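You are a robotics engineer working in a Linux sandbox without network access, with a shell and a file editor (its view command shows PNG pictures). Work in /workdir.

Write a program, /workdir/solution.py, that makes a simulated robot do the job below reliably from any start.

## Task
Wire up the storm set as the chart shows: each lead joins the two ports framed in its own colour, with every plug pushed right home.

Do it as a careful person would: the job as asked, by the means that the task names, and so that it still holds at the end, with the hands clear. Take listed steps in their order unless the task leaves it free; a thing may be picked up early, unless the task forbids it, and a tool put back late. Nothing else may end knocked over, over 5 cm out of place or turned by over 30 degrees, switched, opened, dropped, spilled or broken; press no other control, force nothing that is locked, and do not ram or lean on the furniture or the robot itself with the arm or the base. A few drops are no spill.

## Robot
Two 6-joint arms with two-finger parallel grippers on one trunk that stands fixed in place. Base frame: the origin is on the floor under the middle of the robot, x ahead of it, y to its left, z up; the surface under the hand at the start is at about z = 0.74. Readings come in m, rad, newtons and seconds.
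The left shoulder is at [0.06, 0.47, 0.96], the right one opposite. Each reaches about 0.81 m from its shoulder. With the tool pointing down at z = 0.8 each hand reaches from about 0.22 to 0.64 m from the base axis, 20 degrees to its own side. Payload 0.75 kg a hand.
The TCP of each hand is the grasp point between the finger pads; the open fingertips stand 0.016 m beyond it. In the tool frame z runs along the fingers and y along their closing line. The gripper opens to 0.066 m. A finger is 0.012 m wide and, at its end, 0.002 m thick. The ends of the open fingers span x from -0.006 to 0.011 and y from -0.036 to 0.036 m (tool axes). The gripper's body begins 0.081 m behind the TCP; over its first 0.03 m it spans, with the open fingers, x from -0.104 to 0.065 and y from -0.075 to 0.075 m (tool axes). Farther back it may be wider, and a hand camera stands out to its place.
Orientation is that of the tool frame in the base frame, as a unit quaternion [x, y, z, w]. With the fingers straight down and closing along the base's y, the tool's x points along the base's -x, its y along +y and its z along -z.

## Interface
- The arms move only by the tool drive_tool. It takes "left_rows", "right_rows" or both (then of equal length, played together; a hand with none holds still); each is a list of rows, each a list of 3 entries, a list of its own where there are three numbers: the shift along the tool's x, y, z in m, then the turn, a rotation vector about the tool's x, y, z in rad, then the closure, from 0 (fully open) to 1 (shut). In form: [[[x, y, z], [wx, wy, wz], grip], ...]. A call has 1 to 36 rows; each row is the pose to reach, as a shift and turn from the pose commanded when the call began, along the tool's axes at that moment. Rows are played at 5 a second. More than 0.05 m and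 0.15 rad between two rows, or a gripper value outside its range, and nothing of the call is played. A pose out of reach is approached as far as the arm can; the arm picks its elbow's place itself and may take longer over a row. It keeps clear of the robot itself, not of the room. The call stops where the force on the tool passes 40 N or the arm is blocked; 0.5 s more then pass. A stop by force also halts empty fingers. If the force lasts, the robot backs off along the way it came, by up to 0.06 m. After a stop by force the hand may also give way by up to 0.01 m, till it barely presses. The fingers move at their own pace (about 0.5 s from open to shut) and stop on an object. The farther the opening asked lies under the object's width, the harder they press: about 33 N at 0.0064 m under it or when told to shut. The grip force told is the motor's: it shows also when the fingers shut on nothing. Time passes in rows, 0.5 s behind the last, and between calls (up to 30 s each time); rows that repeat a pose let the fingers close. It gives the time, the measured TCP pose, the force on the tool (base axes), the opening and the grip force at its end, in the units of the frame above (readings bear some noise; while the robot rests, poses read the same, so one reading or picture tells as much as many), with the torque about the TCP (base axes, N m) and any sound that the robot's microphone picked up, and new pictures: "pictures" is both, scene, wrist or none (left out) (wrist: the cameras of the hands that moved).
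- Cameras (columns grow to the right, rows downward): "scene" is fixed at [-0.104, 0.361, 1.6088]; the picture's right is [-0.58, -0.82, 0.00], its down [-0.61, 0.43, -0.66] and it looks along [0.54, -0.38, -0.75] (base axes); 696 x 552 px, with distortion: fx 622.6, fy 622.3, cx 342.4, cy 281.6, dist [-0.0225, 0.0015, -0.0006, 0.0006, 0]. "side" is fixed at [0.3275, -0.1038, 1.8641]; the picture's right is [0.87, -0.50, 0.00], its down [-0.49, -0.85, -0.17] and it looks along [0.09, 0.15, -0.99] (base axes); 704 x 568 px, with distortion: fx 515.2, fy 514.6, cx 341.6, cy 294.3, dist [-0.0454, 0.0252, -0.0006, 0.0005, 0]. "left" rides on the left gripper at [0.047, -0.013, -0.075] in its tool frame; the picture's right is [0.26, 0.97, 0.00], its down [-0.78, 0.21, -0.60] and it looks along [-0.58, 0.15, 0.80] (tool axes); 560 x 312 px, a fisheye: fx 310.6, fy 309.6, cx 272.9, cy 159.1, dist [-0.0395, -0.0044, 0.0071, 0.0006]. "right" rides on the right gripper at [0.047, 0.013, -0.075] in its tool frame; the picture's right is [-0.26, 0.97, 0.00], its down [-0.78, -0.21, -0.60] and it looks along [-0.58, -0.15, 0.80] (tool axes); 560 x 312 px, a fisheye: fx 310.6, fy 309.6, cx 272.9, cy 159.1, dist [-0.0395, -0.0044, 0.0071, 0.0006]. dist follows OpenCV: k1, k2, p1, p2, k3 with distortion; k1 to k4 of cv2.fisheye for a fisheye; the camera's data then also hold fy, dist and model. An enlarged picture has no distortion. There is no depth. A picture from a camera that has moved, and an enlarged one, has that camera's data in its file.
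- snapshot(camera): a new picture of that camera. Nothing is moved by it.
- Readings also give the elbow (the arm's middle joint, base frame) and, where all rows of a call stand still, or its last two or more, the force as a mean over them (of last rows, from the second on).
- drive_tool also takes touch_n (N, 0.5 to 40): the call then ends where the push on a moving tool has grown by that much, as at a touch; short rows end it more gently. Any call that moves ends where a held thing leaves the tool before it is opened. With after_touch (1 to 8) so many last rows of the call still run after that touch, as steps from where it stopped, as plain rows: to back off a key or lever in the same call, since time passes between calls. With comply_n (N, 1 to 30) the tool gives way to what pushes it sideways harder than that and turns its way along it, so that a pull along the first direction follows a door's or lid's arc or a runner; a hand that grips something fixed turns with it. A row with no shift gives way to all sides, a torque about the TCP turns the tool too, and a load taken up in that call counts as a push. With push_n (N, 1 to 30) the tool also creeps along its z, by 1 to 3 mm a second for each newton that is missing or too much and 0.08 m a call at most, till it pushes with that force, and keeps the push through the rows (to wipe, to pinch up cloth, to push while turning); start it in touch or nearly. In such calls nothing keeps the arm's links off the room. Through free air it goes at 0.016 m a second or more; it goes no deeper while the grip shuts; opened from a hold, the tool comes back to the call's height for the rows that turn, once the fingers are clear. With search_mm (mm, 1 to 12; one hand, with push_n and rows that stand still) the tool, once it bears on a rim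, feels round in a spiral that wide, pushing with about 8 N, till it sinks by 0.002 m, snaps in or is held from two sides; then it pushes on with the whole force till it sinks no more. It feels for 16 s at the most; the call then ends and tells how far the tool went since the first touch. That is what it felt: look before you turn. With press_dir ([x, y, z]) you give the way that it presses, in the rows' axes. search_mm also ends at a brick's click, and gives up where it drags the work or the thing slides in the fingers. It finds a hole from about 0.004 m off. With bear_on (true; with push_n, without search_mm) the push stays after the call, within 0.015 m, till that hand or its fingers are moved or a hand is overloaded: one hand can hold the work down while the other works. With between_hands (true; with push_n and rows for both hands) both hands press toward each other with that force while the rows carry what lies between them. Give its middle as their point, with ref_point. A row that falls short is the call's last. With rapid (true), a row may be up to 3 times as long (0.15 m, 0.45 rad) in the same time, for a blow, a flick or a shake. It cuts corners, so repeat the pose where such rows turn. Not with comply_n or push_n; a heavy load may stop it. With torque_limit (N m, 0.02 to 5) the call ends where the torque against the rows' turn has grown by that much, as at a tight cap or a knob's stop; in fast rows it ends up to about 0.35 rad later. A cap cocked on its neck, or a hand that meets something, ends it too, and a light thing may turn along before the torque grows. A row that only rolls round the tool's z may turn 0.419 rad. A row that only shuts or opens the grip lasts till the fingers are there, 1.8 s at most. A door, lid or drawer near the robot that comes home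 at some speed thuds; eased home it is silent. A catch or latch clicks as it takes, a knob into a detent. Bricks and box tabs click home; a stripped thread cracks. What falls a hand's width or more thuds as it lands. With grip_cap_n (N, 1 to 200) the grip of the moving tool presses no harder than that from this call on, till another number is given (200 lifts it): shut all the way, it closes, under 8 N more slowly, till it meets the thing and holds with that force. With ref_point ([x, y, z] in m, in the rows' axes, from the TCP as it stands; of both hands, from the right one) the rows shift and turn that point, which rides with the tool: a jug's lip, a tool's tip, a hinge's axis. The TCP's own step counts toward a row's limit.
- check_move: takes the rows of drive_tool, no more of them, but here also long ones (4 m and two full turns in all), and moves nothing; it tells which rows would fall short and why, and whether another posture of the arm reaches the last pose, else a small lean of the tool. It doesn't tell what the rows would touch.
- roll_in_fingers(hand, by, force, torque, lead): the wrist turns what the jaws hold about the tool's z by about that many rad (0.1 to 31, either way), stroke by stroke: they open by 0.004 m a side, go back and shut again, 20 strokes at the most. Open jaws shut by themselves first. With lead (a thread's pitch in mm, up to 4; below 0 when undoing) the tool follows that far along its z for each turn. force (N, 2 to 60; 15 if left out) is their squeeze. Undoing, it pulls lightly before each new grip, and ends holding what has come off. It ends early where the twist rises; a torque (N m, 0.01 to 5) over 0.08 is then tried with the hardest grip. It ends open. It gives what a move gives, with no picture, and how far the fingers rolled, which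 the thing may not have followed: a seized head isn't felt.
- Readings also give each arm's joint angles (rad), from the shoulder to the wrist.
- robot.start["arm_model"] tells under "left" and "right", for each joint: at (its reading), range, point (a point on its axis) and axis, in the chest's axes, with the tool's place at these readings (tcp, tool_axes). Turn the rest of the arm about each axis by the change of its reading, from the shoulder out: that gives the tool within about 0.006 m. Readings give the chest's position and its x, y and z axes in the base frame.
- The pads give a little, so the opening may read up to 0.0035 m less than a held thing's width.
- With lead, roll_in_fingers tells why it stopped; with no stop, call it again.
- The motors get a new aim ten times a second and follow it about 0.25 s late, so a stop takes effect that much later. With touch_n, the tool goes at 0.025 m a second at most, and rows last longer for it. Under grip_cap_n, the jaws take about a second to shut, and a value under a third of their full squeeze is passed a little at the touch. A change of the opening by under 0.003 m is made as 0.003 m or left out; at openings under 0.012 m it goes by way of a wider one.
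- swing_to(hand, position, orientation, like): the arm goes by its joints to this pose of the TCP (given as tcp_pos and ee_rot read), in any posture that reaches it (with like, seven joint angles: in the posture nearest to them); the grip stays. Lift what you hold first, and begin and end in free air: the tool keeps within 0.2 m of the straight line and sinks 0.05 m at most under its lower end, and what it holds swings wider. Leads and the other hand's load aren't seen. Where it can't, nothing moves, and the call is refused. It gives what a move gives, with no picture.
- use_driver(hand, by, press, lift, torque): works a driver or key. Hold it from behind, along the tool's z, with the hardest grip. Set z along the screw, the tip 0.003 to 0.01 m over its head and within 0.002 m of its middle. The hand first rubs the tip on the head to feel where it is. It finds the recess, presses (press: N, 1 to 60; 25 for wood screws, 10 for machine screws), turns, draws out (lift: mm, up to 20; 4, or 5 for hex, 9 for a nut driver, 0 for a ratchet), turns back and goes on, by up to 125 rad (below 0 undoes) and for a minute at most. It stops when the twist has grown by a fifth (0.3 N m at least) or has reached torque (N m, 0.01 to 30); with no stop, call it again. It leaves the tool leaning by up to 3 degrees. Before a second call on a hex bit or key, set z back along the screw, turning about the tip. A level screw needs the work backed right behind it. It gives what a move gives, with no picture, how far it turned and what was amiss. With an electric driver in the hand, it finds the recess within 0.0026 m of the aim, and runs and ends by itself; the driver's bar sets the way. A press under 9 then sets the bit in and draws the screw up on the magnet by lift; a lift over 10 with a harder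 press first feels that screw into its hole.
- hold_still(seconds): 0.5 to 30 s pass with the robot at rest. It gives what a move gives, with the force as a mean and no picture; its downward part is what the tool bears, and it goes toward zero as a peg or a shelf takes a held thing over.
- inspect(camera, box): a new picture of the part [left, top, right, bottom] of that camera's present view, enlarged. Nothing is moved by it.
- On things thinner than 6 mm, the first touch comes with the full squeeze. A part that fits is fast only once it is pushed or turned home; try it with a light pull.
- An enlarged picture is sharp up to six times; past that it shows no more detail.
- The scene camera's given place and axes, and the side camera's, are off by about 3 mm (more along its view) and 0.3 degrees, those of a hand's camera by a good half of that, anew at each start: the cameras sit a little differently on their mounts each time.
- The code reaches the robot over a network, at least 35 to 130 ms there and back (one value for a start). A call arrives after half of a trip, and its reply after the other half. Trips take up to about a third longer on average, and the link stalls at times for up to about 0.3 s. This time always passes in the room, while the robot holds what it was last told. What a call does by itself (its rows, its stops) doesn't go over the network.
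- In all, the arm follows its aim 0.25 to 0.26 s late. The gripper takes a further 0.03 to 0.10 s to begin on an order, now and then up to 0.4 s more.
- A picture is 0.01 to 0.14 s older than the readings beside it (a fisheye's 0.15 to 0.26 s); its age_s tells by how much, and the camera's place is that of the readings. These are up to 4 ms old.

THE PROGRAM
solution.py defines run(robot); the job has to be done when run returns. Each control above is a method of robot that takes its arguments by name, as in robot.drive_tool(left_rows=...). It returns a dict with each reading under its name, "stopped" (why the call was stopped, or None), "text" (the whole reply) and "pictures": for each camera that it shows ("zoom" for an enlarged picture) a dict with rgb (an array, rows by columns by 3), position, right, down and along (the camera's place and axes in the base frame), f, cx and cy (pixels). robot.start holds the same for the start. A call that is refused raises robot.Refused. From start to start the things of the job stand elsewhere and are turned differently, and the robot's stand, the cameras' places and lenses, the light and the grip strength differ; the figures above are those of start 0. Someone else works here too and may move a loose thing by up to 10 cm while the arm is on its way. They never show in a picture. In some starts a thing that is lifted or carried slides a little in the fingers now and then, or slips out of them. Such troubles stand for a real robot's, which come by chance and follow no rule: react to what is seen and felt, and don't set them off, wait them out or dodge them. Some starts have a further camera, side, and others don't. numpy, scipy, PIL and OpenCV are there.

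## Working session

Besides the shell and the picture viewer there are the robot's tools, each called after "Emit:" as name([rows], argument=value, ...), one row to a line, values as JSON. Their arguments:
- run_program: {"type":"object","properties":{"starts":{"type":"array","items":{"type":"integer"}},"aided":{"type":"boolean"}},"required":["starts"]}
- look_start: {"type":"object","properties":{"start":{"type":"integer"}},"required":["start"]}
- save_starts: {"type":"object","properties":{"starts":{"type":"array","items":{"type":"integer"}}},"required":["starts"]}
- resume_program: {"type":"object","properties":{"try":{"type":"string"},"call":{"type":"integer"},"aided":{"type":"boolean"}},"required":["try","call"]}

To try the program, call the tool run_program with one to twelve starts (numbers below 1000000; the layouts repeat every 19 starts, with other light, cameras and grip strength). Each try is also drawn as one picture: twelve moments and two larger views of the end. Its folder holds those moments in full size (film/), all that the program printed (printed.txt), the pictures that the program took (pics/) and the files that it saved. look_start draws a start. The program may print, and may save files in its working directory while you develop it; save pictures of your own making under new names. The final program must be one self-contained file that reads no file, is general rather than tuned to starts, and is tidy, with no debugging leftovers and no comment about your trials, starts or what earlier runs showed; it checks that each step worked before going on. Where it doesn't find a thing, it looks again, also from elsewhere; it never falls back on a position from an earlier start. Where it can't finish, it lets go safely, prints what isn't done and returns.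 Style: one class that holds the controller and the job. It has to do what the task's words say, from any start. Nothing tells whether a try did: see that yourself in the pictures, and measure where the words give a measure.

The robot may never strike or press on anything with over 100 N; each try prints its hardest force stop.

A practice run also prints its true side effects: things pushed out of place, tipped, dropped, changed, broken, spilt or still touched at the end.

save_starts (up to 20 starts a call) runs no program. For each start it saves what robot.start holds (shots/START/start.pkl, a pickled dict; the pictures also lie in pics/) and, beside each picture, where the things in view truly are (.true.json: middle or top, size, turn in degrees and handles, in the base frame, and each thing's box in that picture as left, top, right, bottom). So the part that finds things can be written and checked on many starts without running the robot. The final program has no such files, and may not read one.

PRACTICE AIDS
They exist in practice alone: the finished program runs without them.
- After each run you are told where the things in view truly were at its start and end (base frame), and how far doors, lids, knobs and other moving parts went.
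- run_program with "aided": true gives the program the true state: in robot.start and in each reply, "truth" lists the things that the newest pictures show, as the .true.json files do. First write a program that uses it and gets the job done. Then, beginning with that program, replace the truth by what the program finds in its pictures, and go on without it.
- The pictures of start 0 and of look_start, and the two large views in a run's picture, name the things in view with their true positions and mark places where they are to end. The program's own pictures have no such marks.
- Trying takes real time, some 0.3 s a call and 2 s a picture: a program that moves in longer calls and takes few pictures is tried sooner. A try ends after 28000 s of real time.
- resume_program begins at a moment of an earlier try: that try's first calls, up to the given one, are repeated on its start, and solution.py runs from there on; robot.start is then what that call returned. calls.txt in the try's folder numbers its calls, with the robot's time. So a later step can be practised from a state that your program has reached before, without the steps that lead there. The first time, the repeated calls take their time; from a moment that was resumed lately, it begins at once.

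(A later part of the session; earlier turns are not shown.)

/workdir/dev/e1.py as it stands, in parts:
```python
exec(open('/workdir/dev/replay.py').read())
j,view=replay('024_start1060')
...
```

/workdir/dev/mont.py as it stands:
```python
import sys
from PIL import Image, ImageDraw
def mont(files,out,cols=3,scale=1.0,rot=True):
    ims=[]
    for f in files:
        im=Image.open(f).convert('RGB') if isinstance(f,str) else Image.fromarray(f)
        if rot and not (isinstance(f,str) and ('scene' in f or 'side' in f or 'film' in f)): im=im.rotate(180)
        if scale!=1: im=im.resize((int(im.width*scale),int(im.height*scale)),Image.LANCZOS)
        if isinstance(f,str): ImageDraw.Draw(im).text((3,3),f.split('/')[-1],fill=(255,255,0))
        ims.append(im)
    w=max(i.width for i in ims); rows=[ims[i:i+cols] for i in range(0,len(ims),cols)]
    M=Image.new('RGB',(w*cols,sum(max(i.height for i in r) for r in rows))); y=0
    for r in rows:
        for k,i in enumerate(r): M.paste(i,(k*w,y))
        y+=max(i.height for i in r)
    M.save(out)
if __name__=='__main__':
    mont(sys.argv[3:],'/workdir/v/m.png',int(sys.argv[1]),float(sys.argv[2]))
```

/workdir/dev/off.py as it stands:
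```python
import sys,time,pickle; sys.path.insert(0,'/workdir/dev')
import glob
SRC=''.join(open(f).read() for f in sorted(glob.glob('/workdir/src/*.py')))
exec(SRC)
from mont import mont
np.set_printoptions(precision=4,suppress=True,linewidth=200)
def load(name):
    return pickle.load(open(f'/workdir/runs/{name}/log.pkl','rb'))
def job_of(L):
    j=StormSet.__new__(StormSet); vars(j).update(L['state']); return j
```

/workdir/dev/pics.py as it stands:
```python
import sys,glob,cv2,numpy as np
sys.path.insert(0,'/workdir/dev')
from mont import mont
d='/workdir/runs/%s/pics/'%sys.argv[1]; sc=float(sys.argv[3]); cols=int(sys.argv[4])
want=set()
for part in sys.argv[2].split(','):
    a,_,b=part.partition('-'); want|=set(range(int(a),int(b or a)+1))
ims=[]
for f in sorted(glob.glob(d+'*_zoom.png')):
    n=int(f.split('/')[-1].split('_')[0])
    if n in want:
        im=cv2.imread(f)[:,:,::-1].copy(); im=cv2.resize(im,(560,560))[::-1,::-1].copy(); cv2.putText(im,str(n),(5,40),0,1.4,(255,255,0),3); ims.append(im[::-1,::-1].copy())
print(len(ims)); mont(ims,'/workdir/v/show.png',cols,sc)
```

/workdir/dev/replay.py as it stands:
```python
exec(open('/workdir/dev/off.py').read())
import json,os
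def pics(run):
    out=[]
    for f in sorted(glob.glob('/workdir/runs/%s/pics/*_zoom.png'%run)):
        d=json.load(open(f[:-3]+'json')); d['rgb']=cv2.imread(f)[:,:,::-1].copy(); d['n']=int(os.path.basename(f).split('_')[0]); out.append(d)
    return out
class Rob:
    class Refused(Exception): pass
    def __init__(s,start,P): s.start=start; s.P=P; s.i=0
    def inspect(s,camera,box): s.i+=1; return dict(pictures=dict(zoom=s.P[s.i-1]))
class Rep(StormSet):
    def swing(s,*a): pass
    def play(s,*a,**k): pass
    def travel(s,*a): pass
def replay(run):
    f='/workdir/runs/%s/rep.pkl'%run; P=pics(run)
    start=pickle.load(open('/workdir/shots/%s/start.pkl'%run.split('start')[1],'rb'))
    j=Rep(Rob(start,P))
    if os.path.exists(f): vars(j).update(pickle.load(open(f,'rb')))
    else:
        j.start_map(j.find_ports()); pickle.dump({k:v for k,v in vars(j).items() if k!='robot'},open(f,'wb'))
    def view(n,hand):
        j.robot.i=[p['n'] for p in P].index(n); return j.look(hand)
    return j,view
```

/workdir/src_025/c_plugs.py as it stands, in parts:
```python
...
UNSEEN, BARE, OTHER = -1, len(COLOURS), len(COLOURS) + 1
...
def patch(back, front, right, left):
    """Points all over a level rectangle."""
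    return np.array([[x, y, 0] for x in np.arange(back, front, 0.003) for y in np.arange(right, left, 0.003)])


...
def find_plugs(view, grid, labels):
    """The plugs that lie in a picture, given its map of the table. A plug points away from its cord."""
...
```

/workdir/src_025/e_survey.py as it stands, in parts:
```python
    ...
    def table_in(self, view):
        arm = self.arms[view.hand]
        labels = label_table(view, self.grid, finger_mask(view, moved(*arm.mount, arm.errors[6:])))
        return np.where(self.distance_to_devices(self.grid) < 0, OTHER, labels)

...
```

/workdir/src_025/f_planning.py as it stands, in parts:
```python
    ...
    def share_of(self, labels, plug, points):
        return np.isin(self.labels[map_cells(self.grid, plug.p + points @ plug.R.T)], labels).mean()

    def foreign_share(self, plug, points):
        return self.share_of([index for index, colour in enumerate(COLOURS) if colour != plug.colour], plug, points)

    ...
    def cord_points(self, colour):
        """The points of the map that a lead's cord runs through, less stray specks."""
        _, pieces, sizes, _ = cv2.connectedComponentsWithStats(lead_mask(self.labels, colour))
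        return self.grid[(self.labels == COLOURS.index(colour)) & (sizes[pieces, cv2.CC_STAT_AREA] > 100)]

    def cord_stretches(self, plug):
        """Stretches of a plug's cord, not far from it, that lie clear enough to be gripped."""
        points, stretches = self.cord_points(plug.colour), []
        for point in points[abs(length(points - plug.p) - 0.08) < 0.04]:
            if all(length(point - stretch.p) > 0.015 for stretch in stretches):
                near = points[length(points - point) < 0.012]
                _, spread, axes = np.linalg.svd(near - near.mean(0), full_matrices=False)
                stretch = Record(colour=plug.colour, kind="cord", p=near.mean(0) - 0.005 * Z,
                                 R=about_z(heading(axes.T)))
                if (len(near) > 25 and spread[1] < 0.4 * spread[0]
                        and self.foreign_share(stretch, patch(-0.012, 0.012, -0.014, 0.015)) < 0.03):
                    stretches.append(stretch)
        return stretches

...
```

View /workdir/v/s1059.png

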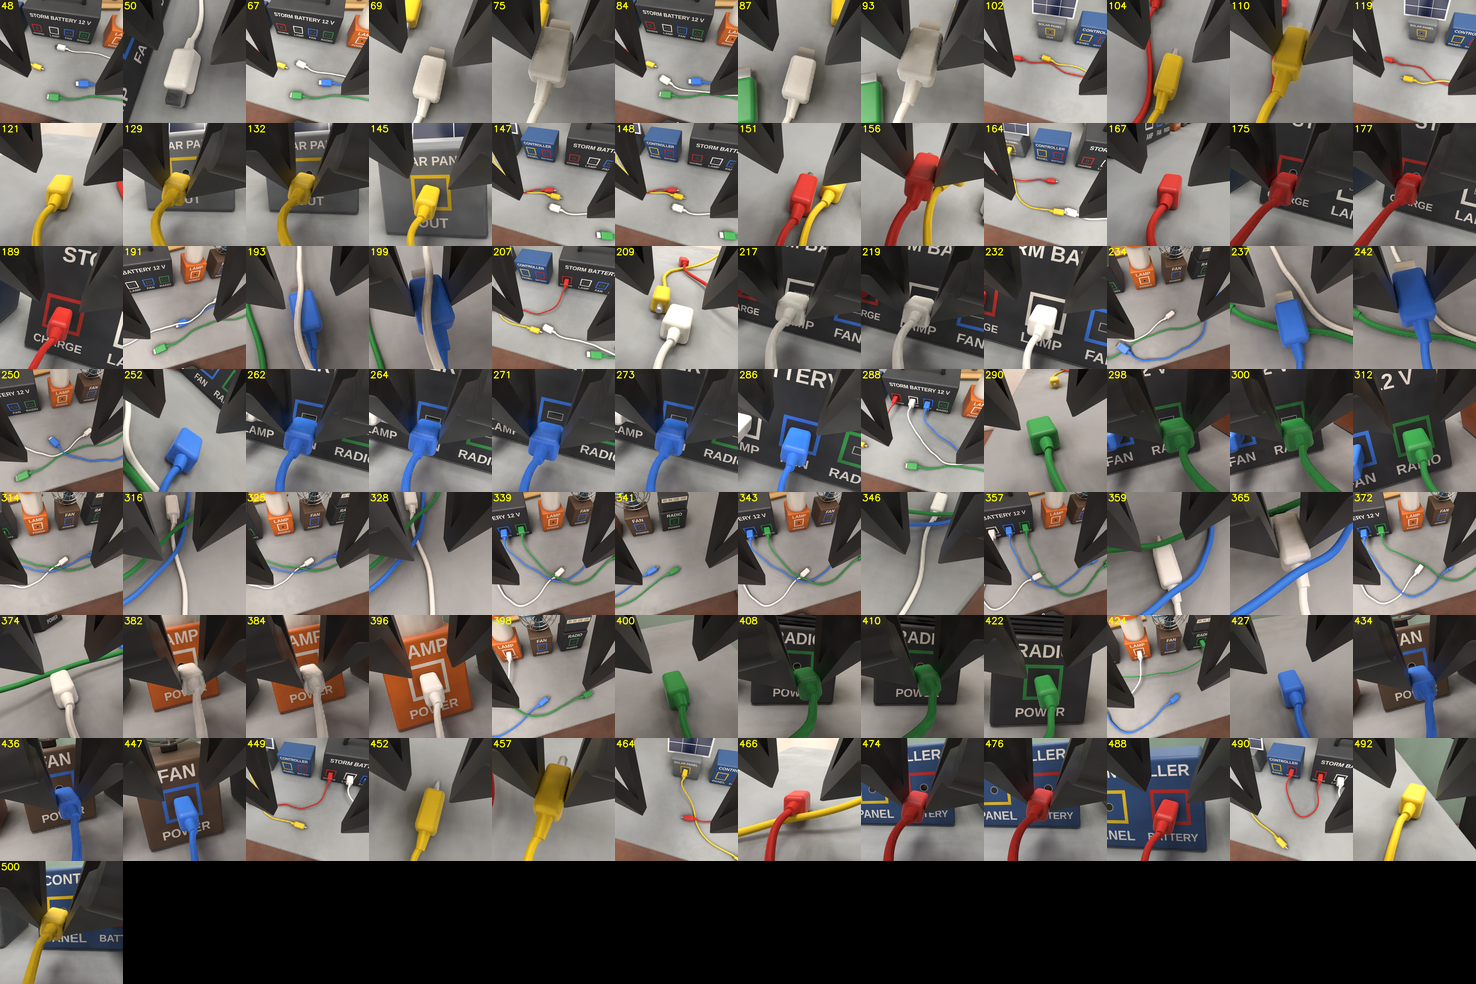

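View /workdir/v/s1062.png

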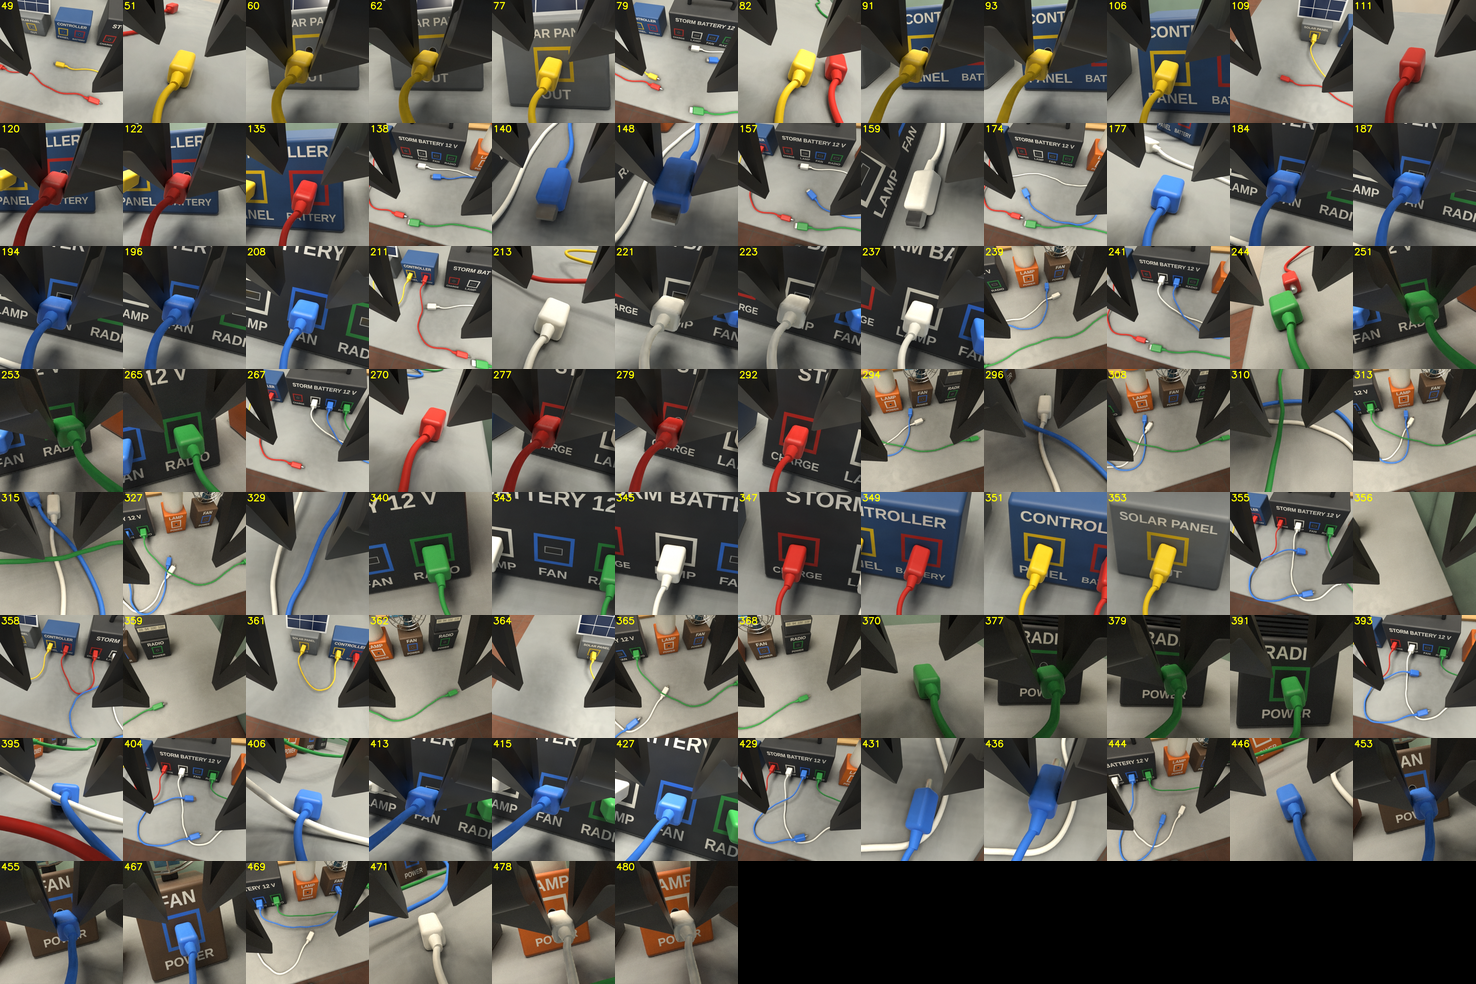

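Emit:
save_starts(starts=[1054,1059,1062])

```text
shots/1054: start.pkl, pics/000_scene.true.json, pics/000_right.true.json, pics/000_left.true.json, pics/000_side.true.json
shots/1059: start.pkl, pics/000_scene.true.json, pics/000_right.true.json, pics/000_left.true.json, pics/000_side.true.json
shots/1062: start.pkl, pics/000_scene.true.json, pics/000_right.true.json, pics/000_left.true.json, pics/000_side.true.json
```

```bash
cd /workdir; cat > dev/e2.py <<'EOF'
exec(open('/workdir/dev/replay.py').read())
import json
for run,ns,col in (('026_start1054',[373,390,394,439,457],'red'),('026_start1059',[314,325,343],'white'),('026_start1062',[294,308,313,327],'blue')):
    j,view=replay(run)
    for n in ns:
        d=json.load(open('/workdir/runs/%s/pics/%03d_zoom.json'%(run,n)))
        hand='left' if col=='red' else 'right'
        v=view(n,hand); j.labels=np.where((l:=j.table_in(v))==UNSEEN,j.labels,l)
        pl=[p for p in find_plugs(v,j.grid,l) if p.colour in (col,'white')]
        pts=j.cord_points(col)
        out=[]
        for p in (pl[:1] or [Record(colour=col,p=np.array([0.3,0.3,j.grid[0,0,2]]))]):
            for s in j.cord_stretches(p):
                out.append('(%.3f %.3f %.2f)'%(s.p[0],s.p[1],j.share_of([BARE],s,patch(-0.012,0.012,-0.014,0.015))))
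        print(run,n,len(pl),' '.join(out))
EOF
python3 dev/e2.py
```

```text
026_start1054 373 1 
026_start1054 390 1 
026_start1054 394 1 
026_start1054 439 0 (0.269 0.200 0.12) (0.281 0.193 0.47) (0.294 0.188 0.80) (0.308 0.183 0.81)
026_start1054 457 0 (0.270 0.197 0.12) (0.283 0.191 0.57) (0.297 0.188 0.81) (0.311 0.184 0.81)
026_start1059 314 1 (0.355 -0.063 0.88) (0.359 -0.077 0.88) (0.365 -0.090 0.85)
026_start1059 325 1 (0.353 -0.051 0.90) (0.357 -0.071 0.85) (0.362 -0.084 0.85)
026_start1059 343 1 (0.305 0.013 0.88) (0.309 -0.002 0.90) (0.315 -0.015 0.88) (0.325 -0.027 0.90) (0.335 -0.038 0.89)
026_start1062 294 2 (0.416 -0.097 0.80) (0.423 -0.110 0.84) (0.432 -0.122 0.85) (0.441 -0.133 0.76)
026_start1062 308 2 (0.368 -0.086 0.82) (0.381 -0.090 0.79) (0.462 -0.009 0.78) (0.461 0.007 0.62) (0.466 -0.024 0.85)
026_start1062 313 2 (0.370 -0.086 0.82) (0.382 -0.090 0.78)
026_start1062 327 2 (0.355 0.050 0.80)
```

```bash
cd /workdir; python3 - <<'EOF'
def sub(f,a,b):
    s=open(f).read(); assert s.count(a)==1,(f,a,s.count(a)); open(f,'w').write(s.replace(a,b))
sub('src/f_planning.py','''        """Stretches of a plug's cord, not far from it, that lie clear enough to be gripped."""
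        points, stretches = self.cord_points(plug.colour), []''','''        """Stretches of a plug's cord, not far from it, that lie on the table and clear enough to be gripped."""
        points, around, stretches = self.cord_points(plug.colour), patch(-0.012, 0.012, -0.014, 0.015), []''')
sub('src/f_planning.py','''                if (len(near) > 25 and spread[1] < 0.4 * spread[0]
                        and self.foreign_share(stretch, patch(-0.012, 0.012, -0.014, 0.015)) < 0.03):''','''                if (len(near) > 25 and spread[1] < 0.4 * spread[0] and self.foreign_share(stretch, around) < 0.03
                        and self.share_of([BARE], stretch, around) > 0.5):''')
EOF
./final.sh; awk 'length>120' solution.py; python3 -c "import solution; print('ok')"; python3 dev/e2.py | head -5; cp solution.py solution_027.py; rm -rf src_027; cp -r src src_027
```

```text
1635 solution.py
ok
026_start1054 373 1 
026_start1054 390 1 
026_start1054 394 1 
026_start1054 439 0 (0.282 0.192 0.51) (0.296 0.187 0.80) (0.311 0.182 0.80)
026_start1054 457 0 (0.281 0.192 0.51) (0.296 0.188 0.80) (0.311 0.184 0.81)
```

Emit:
run_program(starts=[1065,1066,1067,1068,1069,1070,1071,1072,1073,1074,1075,1076])

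```text
start 1065: the program ran to its end; ended at 534 s after 407 calls; force stops 0; side effects: none; picture: runs/028_start1065/film.png
truly, at the start (base frame, m): yellow lead middle [0.423, 0.192, 0.743]; yellow round plug middle [0.43, 0.34, 0.747], turned -3.0 degrees; yellow round plug middle [0.415, 0.044, 0.747], turned 177.0 degrees; red lead middle [0.296, 0.156, 0.743]; red round plug middle [0.319, 0.303, 0.747], turned -9.0 degrees; red round plug middle [0.272, 0.01, 0.747], turned 171.0 degrees; white lead middle [0.431, -0.242, 0.743]; white flat plug middle [0.433, -0.067, 0.747], turned -1.0 degrees; white round plug middle [0.429, -0.418, 0.747], turned 179.0 degrees; blue lead middle [0.378, -0.193, 0.744]; blue flat plug middle [0.358, -0.01, 0.747], turned 9.0 degrees; blue round plug middle [0.444, -0.353, 0.747], turned -135.0 degrees; green lead middle [0.354, -0.3, 0.744]; green flat plug middle [0.311, -0.105, 0.747], turned 17.0 degrees; green round plug middle [0.379, -0.501, 0.747], turned -170.0 degrees; wiring chart middle [0.706, -0.059, 0.928], turned -79.0 degrees
truly, at the end (base frame, m): yellow lead middle [0.383, 0.302, 0.769]; yellow round plug middle [0.461, 0.365, 0.78], turned -90.0 degrees; yellow round plug middle [0.461, 0.252, 0.78], turned -90.0 degrees; red lead middle [0.381, 0.142, 0.769]; red round plug middle [0.461, 0.198, 0.78], turned -90.0 degrees; red round plug middle [0.461, 0.105, 0.78], turned -90.0 degrees; white lead middle [0.383, -0.066, 0.765]; white flat plug middle [0.46, 0.045, 0.78], turned -90.0 degrees; white round plug middle [0.46, -0.16, 0.781], turned -89.0 degrees; blue lead middle [0.387, -0.138, 0.764]; blue flat plug middle [0.46, -0.006, 0.78], turned -89.0 degrees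; blue round plug middle [0.461, -0.265, 0.78], turned -90.0 degrees; green lead middle [0.401, -0.214, 0.766]; green flat plug middle [0.46, -0.055, 0.78], turned -90.0 degrees; green round plug middle [0.461, -0.375, 0.78], turned -90.0 degrees
All plugs are home.

start 1066: the program ran to its end; ended at 471 s after 354 calls; force stops 0; side effects: none; picture: runs/028_start1066/film.png
truly, at the start (base frame, m): yellow lead middle [0.352, 0.19, 0.743]; yellow round plug middle [0.392, 0.333, 0.747], turned -15.0 degrees; yellow round plug middle [0.313, 0.047, 0.747], turned 165.0 degrees; red lead middle [0.482, 0.334, 0.743]; red round plug middle [0.508, 0.48, 0.747], turned -10.0 degrees; red round plug middle [0.456, 0.188, 0.747], turned 170.0 degrees; white lead middle [0.469, -0.181, 0.743]; white flat plug middle [0.468, -0.005, 0.747], turned 0.0 degrees; white round plug middle [0.47, -0.356, 0.747], turned -180.0 degrees; blue lead middle [0.415, -0.273, 0.743]; blue flat plug middle [0.365, -0.093, 0.747], turned 18.0 degrees; blue round plug middle [0.457, -0.456, 0.747], turned -167.0 degrees; green lead middle [0.386, -0.222, 0.744]; green flat plug middle [0.418, -0.026, 0.747], turned -1.0 degrees; green round plug middle [0.353, -0.418, 0.747], turned 176.0 degrees
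truly, at the end (base frame, m): yellow lead middle [0.433, 0.302, 0.769]; yellow round plug middle [0.511, 0.365, 0.78], turned -90.0 degrees; yellow round plug middle [0.511, 0.252, 0.78], turned -90.0 degrees; red lead middle [0.431, 0.145, 0.765]; red round plug middle [0.511, 0.198, 0.78], turned -90.0 degrees; red round plug middle [0.511, 0.105, 0.78], turned -90.0 degrees; white lead middle [0.434, -0.063, 0.76]; white round plug middle [0.511, -0.16, 0.78], turned -90.0 degrees; blue lead middle [0.437, -0.137, 0.764]; blue flat plug middle [0.51, -0.005, 0.78], turned -90.0 degrees; blue round plug middle [0.511, -0.265, 0.78], turned -90.0 degrees; green lead middle [0.45, -0.214, 0.772]; green flat plug middle [0.51, -0.055, 0.78], turned -90.0 degrees; green round plug middle [0.511, -0.375, 0.78], turned -90.0 degrees
All plugs are home.

start 1067: the program ran to its end; ended at 487 s after 352 calls; force stops 0; side effects: none; picture: runs/028_start1067/film.png
truly, at the start (base frame, m): yellow lead middle [0.403, 0.311, 0.743]; yellow round plug middle [0.378, 0.457, 0.747], turned 10.0 degrees; yellow round plug middle [0.428, 0.165, 0.747], turned -170.0 degrees; red lead middle [0.272, 0.296, 0.743]; red round plug middle [0.282, 0.444, 0.747], turned -4.0 degrees; red round plug middle [0.262, 0.148, 0.747], turned 176.0 degrees; white lead middle [0.423, -0.121, 0.743]; white flat plug middle [0.436, 0.054, 0.747], turned -4.0 degrees; white round plug middle [0.411, -0.296, 0.747], turned 176.0 degrees; blue lead middle [0.362, -0.088, 0.743]; blue flat plug middle [0.356, 0.1, 0.747], turned 2.0 degrees; blue round plug middle [0.367, -0.276, 0.747], turned -178.0 degrees; green lead middle [0.339, -0.206, 0.743]; green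 flat plug middle [0.284, -0.011, 0.747], turned 16.0 degrees; green round plug middle [0.395, -0.401, 0.747], turned -164.0 degrees
truly, at the end (base frame, m): yellow lead middle [0.383, 0.402, 0.769]; yellow round plug middle [0.461, 0.465, 0.78], turned -90.0 degrees; yellow round plug middle [0.461, 0.352, 0.78], turned -90.0 degrees; red lead middle [0.381, 0.243, 0.768]; red round plug middle [0.461, 0.298, 0.78], turned -90.0 degrees; red round plug middle [0.461, 0.205, 0.78], turned -90.0 degrees; white lead middle [0.383, 0.037, 0.761]; white flat plug middle [0.46, 0.145, 0.78], turned -90.0 degrees; white round plug middle [0.461, -0.06, 0.78], turned -90.0 degrees; blue lead middle [0.387, -0.036, 0.766]; blue flat plug middle [0.46, 0.095, 0.78], turned -90.0 degrees; blue round plug middle [0.461, -0.165, 0.78], turned -90.0 degrees; green lead middle [0.399, -0.114, 0.772]; green flat plug middle [0.46, 0.045, 0.78], turned -89.0 degrees; green round plug middle [0.461, -0.275, 0.78], turned -90.0 degrees
Setback: the white plug is not between the fingers
All plugs are home.

start 1068: the program ran to its end; ended at 482 s after 352 calls; force stops 0; side effects: none; picture: runs/028_start1068/film.png
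truly, at the start (base frame, m): yellow lead middle [0.406, 0.27, 0.743]; yellow round plug middle [0.452, 0.41, 0.747], turned -18.0 degrees; yellow round plug middle [0.36, 0.129, 0.747], turned 162.0 degrees; red lead middle [0.3, 0.219, 0.743]; red round plug middle [0.295, 0.367, 0.747], turned 2.0 degrees; red round plug middle [0.305, 0.071, 0.747], turned -178.0 degrees; white lead middle [0.445, -0.275, 0.743]; white flat plug middle [0.444, -0.099, 0.747], turned 0.0 degrees; white round plug middle [0.446, -0.45, 0.747], turned -180.0 degrees; blue lead middle [0.382, -0.095, 0.743]; blue flat plug middle [0.429, 0.087, 0.747], turned -15.0 degrees; blue round plug middle [0.335, -0.277, 0.747], turned 165.0 degrees; green lead middle [0.306, -0.215, 0.743]; green flat plug middle [0.312, -0.012, 0.747], turned -2.0 degrees; green round plug middle [0.3, -0.418, 0.747], turned 178.0 degrees; wiring chart middle [0.695, 0.046, 0.928], turned -77.0 degrees
truly, at the end (base frame, m): yellow lead middle [0.383, 0.302, 0.769]; yellow round plug middle [0.461, 0.365, 0.78], turned -90.0 degrees; yellow round plug middle [0.461, 0.252, 0.78], turned -90.0 degrees; red lead middle [0.381, 0.142, 0.769]; red round plug middle [0.461, 0.198, 0.78], turned -90.0 degrees; red round plug middle [0.461, 0.105, 0.78], turned -90.0 degrees; white lead middle [0.384, -0.063, 0.759]; white flat plug middle [0.46, 0.045, 0.78], turned -90.0 degrees; white round plug middle [0.461, -0.16, 0.78], turned -90.0 degrees; blue lead middle [0.388, -0.138, 0.764]; blue flat plug middle [0.46, -0.005, 0.78], turned -90.0 degrees; blue round plug middle [0.461, -0.265, 0.78], turned -89.0 degrees; green lead middle [0.4, -0.215, 0.771]; green flat plug middle [0.46, -0.055, 0.78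], turned -90.0 degrees; green round plug middle [0.461, -0.375, 0.78], turned -90.0 degrees
All plugs are home.

start 1069: the program ran to its end; ended at 574 s after 405 calls; force stops 0; side effects: none; picture: runs/028_start1069/film.png
truly, at the start (base frame, m): yellow lead middle [0.328, 0.163, 0.743]; yellow round plug middle [0.329, 0.311, 0.747], turned 0.0 degrees; yellow round plug middle [0.327, 0.015, 0.747], turned 180.0 degrees; red lead middle [0.25, 0.116, 0.743]; red round plug middle [0.248, 0.265, 0.747], turned 1.0 degrees; red round plug middle [0.252, -0.032, 0.747], turned -179.0 degrees; white lead middle [0.358, -0.336, 0.743]; white flat plug middle [0.371, -0.161, 0.747], turned -4.0 degrees; white round plug middle [0.345, -0.511, 0.747], turned 176.0 degrees; blue lead middle [0.279, -0.318, 0.743]; blue flat plug middle [0.283, -0.13, 0.747], turned -1.0 degrees; blue round plug middle [0.275, -0.506, 0.747], turned 179.0 degrees; green lead middle [0.224, -0.25, 0.743]; green flat plug middle [0.217, -0.047, 0.747], turned 2.0 degrees; green round plug middle [0.23, -0.453, 0.747], turned -178.0 degrees; wiring chart middle [0.68, -0.05, 0.928], turned -94.0 degrees
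truly, at the end (base frame, m): yellow lead middle [0.333, 0.201, 0.769]; yellow round plug middle [0.411, 0.265, 0.78], turned -90.0 degrees; yellow round plug middle [0.411, 0.152, 0.78], turned -90.0 degrees; red lead middle [0.331, 0.042, 0.768]; red round plug middle [0.411, 0.098, 0.78], turned -90.0 degrees; red round plug middle [0.411, 0.005, 0.78], turned -90.0 degrees; white lead middle [0.333, -0.164, 0.76]; white flat plug middle [0.41, -0.055, 0.78], turned -90.0 degrees; white round plug middle [0.411, -0.26, 0.78], turned -90.0 degrees; blue lead middle [0.337, -0.237, 0.766]; blue flat plug middle [0.41, -0.105, 0.78], turned -90.0 degrees; blue round plug middle [0.411, -0.365, 0.78], turned -90.0 degrees; green lead middle [0.349, -0.315, 0.772]; green flat plug middle [0.41, -0.156, 0.78], turned -90.0 degrees; green round plug middle [0.411, -0.475, 0.78], turned -90.0 degrees
All plugs are home.

start 1070: the program ran to its end; ended at 549 s after 418 calls; force stops 0; side effects: none; picture: runs/028_start1070/film.png
truly, at the start (base frame, m): yellow lead middle [0.476, 0.351, 0.743]; yellow round plug middle [0.465, 0.499, 0.747], turned 4.0 degrees; yellow round plug middle [0.488, 0.203, 0.747], turned -176.0 degrees; red lead middle [0.4, 0.306, 0.743]; red round plug middle [0.414, 0.454, 0.747], turned -5.0 degrees; red round plug middle [0.386, 0.159, 0.747], turned 175.0 degrees; white lead middle [0.467, -0.139, 0.743]; white flat plug middle [0.441, 0.035, 0.747], turned 9.0 degrees; white round plug middle [0.493, -0.313, 0.747], turned -171.0 degrees; blue lead middle [0.391, -0.2, 0.743]; blue flat plug middle [0.402, -0.012, 0.747], turned -3.0 degrees; blue round plug middle [0.379, -0.388, 0.747], turned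 177.0 degrees; green lead middle [0.319, -0.198, 0.743]; green flat plug middle [0.332, 0.004, 0.747], turned -4.0 degrees; green round plug middle [0.307, -0.401, 0.747], turned 176.0 degrees
truly, at the end (base frame, m): yellow lead middle [0.433, 0.352, 0.769]; yellow round plug middle [0.511, 0.415, 0.78], turned -90.0 degrees; yellow round plug middle [0.511, 0.302, 0.78], turned -90.0 degrees; red lead middle [0.432, 0.193, 0.769]; red round plug middle [0.511, 0.248, 0.78], turned -90.0 degrees; red round plug middle [0.511, 0.155, 0.78], turned -90.0 degrees; white lead middle [0.433, -0.015, 0.764]; white flat plug middle [0.51, 0.095, 0.78], turned -90.0 degrees; white round plug middle [0.511, -0.11, 0.78], turned -90.0 degrees; blue lead middle [0.437, -0.087, 0.767]; blue flat plug middle [0.51, 0.045, 0.78], turned -90.0 degrees; blue round plug middle [0.511, -0.215, 0.78], turned -90.0 degrees; green lead middle [0.449, -0.164, 0.772]; green flat plug middle [0.51, -0.005, 0.78], turned -90.0 degrees; green round plug middle [0.511, -0.325, 0.78], turned -90.0 degrees
All plugs are home.

start 1071: the program ran to its end; ended at 531 s after 386 calls; force stops 0; side effects: none; picture: runs/028_start1071/film.png
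truly, at the start (base frame, m): yellow lead middle [0.458, 0.34, 0.744]; yellow round plug middle [0.512, 0.475, 0.747], turned -19.0 degrees; yellow round plug middle [0.428, 0.194, 0.747], turned 164.0 degrees; red lead middle [0.341, 0.288, 0.743]; red round plug middle [0.354, 0.436, 0.747], turned -5.0 degrees; red round plug middle [0.328, 0.14, 0.747], turned 175.0 degrees; white lead middle [0.435, -0.102, 0.743]; white flat plug middle [0.427, 0.073, 0.747], turned 3.0 degrees; white round plug middle [0.444, -0.278, 0.747], turned -177.0 degrees; blue lead middle [0.345, -0.206, 0.743]; blue flat plug middle [0.343, -0.018, 0.747], turned 0.0 degrees; blue round plug middle [0.346, -0.395, 0.747], turned -180.0 degrees; green lead middle [0.389, -0.27, 0.743]; green flat plug middle [0.406, -0.068, 0.747], turned -5.0 degrees; green round plug middle [0.372, -0.473, 0.747], turned 175.0 degrees; wiring chart middle [0.728, 0.07, 0.928], turned -102.0 degrees
truly, at the end (base frame, m): yellow lead middle [0.386, 0.322, 0.772]; yellow round plug middle [0.461, 0.365, 0.78], turned -91.0 degrees; yellow round plug middle [0.461, 0.252, 0.78], turned -90.0 degrees; red lead middle [0.381, 0.143, 0.767]; red round plug middle [0.461, 0.198, 0.78], turned -90.0 degrees; red round plug middle [0.461, 0.105, 0.78], turned -90.0 degrees; white lead middle [0.383, -0.063, 0.76]; white flat plug middle [0.46, 0.045, 0.78], turned -90.0 degrees; white round plug middle [0.461, -0.16, 0.78], turned -90.0 degrees; blue lead middle [0.387, -0.137, 0.766]; blue flat plug middle [0.46, -0.005, 0.78], turned -90.0 degrees; blue round plug middle [0.461, -0.265, 0.78], turned -90.0 degrees; green lead middle [0.399, -0.215, 0.769]; green flat plug middle [0.46, -0.056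, 0.78], turned -89.0 degrees; green round plug middle [0.461, -0.375, 0.78], turned -90.0 degrees
All plugs are home.

start 1072: the program ran to its end; ended at 565 s after 438 calls; force stops 0; side effects: none; picture: runs/028_start1072/film.png
truly, at the start (base frame, m): yellow lead middle [0.443, 0.118, 0.743]; yellow round plug middle [0.488, 0.259, 0.747], turned -18.0 degrees; yellow round plug middle [0.399, -0.024, 0.747], turned 162.0 degrees; red lead middle [0.418, 0.225, 0.743]; red round plug middle [0.461, 0.367, 0.747], turned -17.0 degrees; red round plug middle [0.374, 0.084, 0.747], turned 163.0 degrees; white lead middle [0.466, -0.23, 0.745]; white flat plug middle [0.481, -0.057, 0.747], turned -3.0 degrees; white round plug middle [0.478, -0.4, 0.747], turned -164.0 degrees; blue lead middle [0.458, -0.317, 0.743]; blue flat plug middle [0.456, -0.131, 0.747], turned -1.0 degrees; blue round plug middle [0.463, -0.504, 0.747], turned -177.0 degrees; green lead middle [0.364, -0.274, 0.743]; green flat plug middle [0.356, -0.071, 0.747], turned 2.0 degrees; green round plug middle [0.372, -0.477, 0.747], turned -178.0 degrees
truly, at the end (base frame, m): yellow lead middle [0.433, 0.253, 0.768]; yellow round plug middle [0.511, 0.315, 0.78], turned -90.0 degrees; yellow round plug middle [0.511, 0.202, 0.78], turned -90.0 degrees; red lead middle [0.43, 0.097, 0.767]; red round plug middle [0.511, 0.148, 0.78], turned -90.0 degrees; red round plug middle [0.511, 0.055, 0.78], turned -90.0 degrees; white lead middle [0.434, -0.114, 0.76]; white flat plug middle [0.51, -0.005, 0.78], turned -90.0 degrees; white round plug middle [0.511, -0.21, 0.78], turned -90.0 degrees; blue lead middle [0.437, -0.187, 0.765]; blue flat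 plug middle [0.51, -0.055, 0.78], turned -90.0 degrees; blue round plug middle [0.511, -0.315, 0.78], turned -90.0 degrees; green lead middle [0.449, -0.265, 0.772]; green flat plug middle [0.51, -0.106, 0.78], turned -89.0 degrees; green round plug middle [0.511, -0.425, 0.78], turned -90.0 degrees
All plugs are home.

start 1073: the program ran to its end; ended at 529 s after 393 calls; force stops 0; side effects: none; picture: runs/028_start1073/film.png
truly, at the start (base frame, m): yellow lead middle [0.42, 0.273, 0.743]; yellow round plug middle [0.444, 0.418, 0.747], turned -5.0 degrees; yellow round plug middle [0.397, 0.129, 0.747], turned 176.0 degrees; red lead middle [0.425, 0.284, 0.744]; red round plug middle [0.377, 0.425, 0.747], turned 17.0 degrees; red round plug middle [0.466, 0.141, 0.747], turned -169.0 degrees; white lead middle [0.474, -0.182, 0.743]; white flat plug middle [0.484, -0.006, 0.747], turned -3.0 degrees; white round plug middle [0.465, -0.357, 0.747], turned 177.0 degrees; blue lead middle [0.417, -0.177, 0.743]; blue flat plug middle [0.419, 0.011, 0.747], turned -1.0 degrees; blue round plug middle [0.415, -0.365, 0.747], turned 179.0 degrees; green lead middle [0.369, -0.289, 0.743]; green flat plug middle [0.361, -0.086, 0.747], turned 2.0 degrees; green round plug middle [0.377, -0.492, 0.747], turned -178.0 degrees; wiring chart middle [0.735, 0.039, 0.928], turned -94.0 degrees
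truly, at the end (base frame, m): yellow lead middle [0.433, 0.301, 0.769]; yellow round plug middle [0.511, 0.365, 0.78], turned -90.0 degrees; yellow round plug middle [0.511, 0.252, 0.78], turned -90.0 degrees; red lead middle [0.431, 0.143, 0.768]; red round plug middle [0.511, 0.198, 0.78], turned -90.0 degrees; red round plug middle [0.511, 0.105, 0.78], turned -90.0 degrees; white lead middle [0.433, -0.064, 0.763]; white flat plug middle [0.511, 0.045, 0.78], turned -90.0 degrees; white round plug middle [0.511, -0.16, 0.78], turned -89.0 degrees; blue lead middle [0.438, -0.138, 0.763]; blue flat plug middle [0.51, -0.006, 0.78], turned -89.0 degrees; blue round plug middle [0.511, -0.265, 0.78], turned -90.0 degrees; green lead middle [0.45, -0.215, 0.772]; green flat plug middle [0.51, -0.055, 0.78], turned -90.0 degrees; green round plug middle [0.511, -0.375, 0.78], turned -90.0 degrees
All plugs are home.

start 1074: the program ran to its end; ended at 525 s after 375 calls; force stops 0; side effects: none; picture: runs/028_start1074/film.png
truly, at the start (base frame, m): yellow lead middle [0.424, 0.293, 0.744]; yellow round plug middle [0.438, 0.441, 0.747], turned -2.0 degrees; yellow round plug middle [0.428, 0.145, 0.747], turned 178.0 degrees; red lead middle [0.391, 0.196, 0.743]; red round plug middle [0.439, 0.336, 0.747], turned -19.0 degrees; red round plug middle [0.343, 0.056, 0.747], turned 161.0 degrees; white lead middle [0.403, -0.178, 0.743]; white flat plug middle [0.423, -0.004, 0.747], turned -7.0 degrees; white round plug middle [0.383, -0.353, 0.747], turned 175.0 degrees; blue lead middle [0.365, -0.213, 0.743]; blue flat plug middle [0.333, -0.03, 0.747], turned 17.0 degrees; blue round plug middle [0.372, -0.401, 0.747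], turned -177.0 degrees; green lead middle [0.308, -0.289, 0.743]; green flat plug middle [0.292, -0.088, 0.747], turned -1.0 degrees; green round plug middle [0.33, -0.49, 0.747], turned -170.0 degrees; wiring chart middle [0.688, -0.085, 0.928], turned -83.0 degrees
truly, at the end (base frame, m): yellow lead middle [0.383, 0.302, 0.769]; yellow round plug middle [0.461, 0.365, 0.78], turned -90.0 degrees; yellow round plug middle [0.461, 0.252, 0.78], turned -91.0 degrees; red lead middle [0.385, 0.139, 0.764]; red round plug middle [0.461, 0.198, 0.78], turned -90.0 degrees; red round plug middle [0.461, 0.105, 0.78], turned -90.0 degrees; white lead middle [0.383, -0.063, 0.761]; white flat plug middle [0.46, 0.045, 0.78], turned -90.0 degrees; white round plug middle [0.461, -0.16, 0.78], turned -90.0 degrees; blue lead middle [0.387, -0.138, 0.765]; blue flat plug middle [0.46, -0.005, 0.78], turned -90.0 degrees; blue round plug middle [0.461, -0.265, 0.78], turned -89.0 degrees; green lead middle [0.4, -0.215, 0.772]; green flat plug middle [0.46, -0.055, 0.78], turned -90.0 degrees; green round plug middle [0.461, -0.375, 0.78], turned -90.0 degrees
All plugs are home.

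start 1075: the program ran to its end; ended at 803 s after 548 calls; force stops 0; side effects: none; picture: runs/028_start1075/film.png
truly, at the start (base frame, m): yellow lead middle [0.384, 0.29, 0.743]; yellow round plug middle [0.437, 0.427, 0.747], turned -17.0 degrees; yellow round plug middle [0.34, 0.151, 0.747], turned 169.0 degrees; red lead middle [0.395, 0.34, 0.744]; red round plug middle [0.361, 0.484, 0.747], turned 12.0 degrees; red round plug middle [0.426, 0.195, 0.747], turned -169.0 degrees; white lead middle [0.43, -0.102, 0.743]; white flat plug middle [0.448, 0.074, 0.747], turned -7.0 degrees; white round plug middle [0.42, -0.278, 0.747], turned 177.0 degrees; blue lead middle [0.449, -0.29, 0.743]; blue flat plug middle [0.453, -0.104, 0.747], turned 2.0 degrees; blue round plug middle [0.443, -0.477, 0.747], turned 179.0 degrees; green lead middle [0.343, -0.213, 0.743]; green flat plug middle [0.356, -0.01, 0.747], turned -4.0 degrees; green round plug middle [0.329, -0.416, 0.747], turned 176.0 degrees; wiring chart middle [0.709, -0.072, 0.928], turned -106.0 degrees
truly, at the end (base frame, m): yellow lead middle [0.383, 0.302, 0.769]; yellow round plug middle [0.461, 0.365, 0.78], turned -91.0 degrees; yellow round plug middle [0.461, 0.252, 0.78], turned -90.0 degrees; red lead middle [0.444, 0.145, 0.768]; red round plug middle [0.461, 0.198, 0.78], turned -90.0 degrees; red round plug middle [0.461, 0.105, 0.78], turned -90.0 degrees; white lead middle [0.383, -0.064, 0.761]; white flat plug middle [0.46, 0.045, 0.78], turned -89.0 degrees; white round plug middle [0.461, -0.16, 0.78], turned -90.0 degrees; blue lead middle [0.395, -0.142, 0.768]; blue flat plug middle [0.46, -0.005, 0.78], turned -90.0 degrees; blue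 round plug middle [0.461, -0.265, 0.78], turned -90.0 degrees; green lead middle [0.4, -0.212, 0.765]; green flat plug middle [0.46, -0.055, 0.78], turned -90.0 degrees; green round plug middle [0.461, -0.375, 0.78], turned -90.0 degrees
All plugs are home.

start 1076: the program ran to its end; ended at 454 s after 351 calls; force stops 0; side effects: none; picture: runs/028_start1076/film.png
truly, at the start (base frame, m): yellow lead middle [0.381, 0.174, 0.743]; yellow round plug middle [0.343, 0.318, 0.747], turned 15.0 degrees; yellow round plug middle [0.419, 0.031, 0.747], turned -165.0 degrees; red lead middle [0.318, 0.251, 0.743]; red round plug middle [0.325, 0.399, 0.747], turned -3.0 degrees; red round plug middle [0.311, 0.103, 0.747], turned 177.0 degrees; white lead middle [0.411, -0.224, 0.743]; white flat plug middle [0.399, -0.049, 0.747], turned 4.0 degrees; white round plug middle [0.424, -0.399, 0.747], turned -176.0 degrees; blue lead middle [0.36, -0.283, 0.743]; blue flat plug middle [0.345, -0.096, 0.747], turned 5.0 degrees; blue round plug middle [0.375, -0.471, 0.747], turned -176.0 degrees; green lead middle [0.263, -0.12, 0.743]; green flat plug middle [0.264, 0.083, 0.747], turned 0.0 degrees; green round plug middle [0.262, -0.323, 0.747], turned 180.0 degrees
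truly, at the end (base frame, m): yellow lead middle [0.383, 0.251, 0.77]; yellow round plug middle [0.461, 0.315, 0.78], turned -90.0 degrees; yellow round plug middle [0.461, 0.202, 0.78], turned -90.0 degrees; red lead middle [0.381, 0.094, 0.767]; red round plug middle [0.461, 0.148, 0.78], turned -90.0 degrees; red round plug middle [0.461, 0.055, 0.78], turned -90.0 degrees; white lead middle [0.383, -0.114, 0.761]; white flat plug middle [0.46, -0.005, 0.78], turned -90.0 degrees; white round plug middle [0.461, -0.21, 0.78], turned -90.0 degrees; blue lead middle [0.387, -0.188, 0.766]; blue flat plug middle [0.46, -0.056, 0.78], turned -89.0 degrees; blue round plug middle [0.46, -0.315, 0.78], turned -90.0 degrees; green lead middle [0.399, -0.265, 0.772]; green flat plug middle [0.46, -0.106, 0.78], turned -89.0 degrees; green round plug middle [0.461, -0.425, 0.78], turned -90.0 degrees
All plugs are home.
```

```bash
cd /workdir; python3 - <<'EOF'
import glob,cv2,numpy as np
rows=[]
for r in ('028_start1066','028_start1075'):
    fs=sorted(glob.glob(f'runs/{r}/pics/*_zoom.png'))[-10:]
    rows.append(np.hstack([cv2.resize(cv2.imread(f),(150,150)) for f in fs]))
big=[]
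for r in ('028_start1066','028_start1075'):
    f=sorted(glob.glob(f'runs/{r}/film/*'))[-1]; print(f, len(glob.glob(f'runs/{r}/film/*')))
    im=cv2.imread(f); big.append(cv2.resize(im,(750,int(750*im.shape[0]/im.shape[1]))))
h=min(b.shape[0] for b in big)
cv2.imwrite('v/show.png',np.vstack(rows+[np.hstack([b[:h] for b in big])]))
EOF
cp v/show.png v/ends.png; python3 dev/pics.py 028_start1075 47-580 0.2 13; cp v/show.png v/s1075.png
```

```text
runs/028_start1066/film/11_471s.png 12
runs/028_start1075/film/11_803s.png 12
101
```

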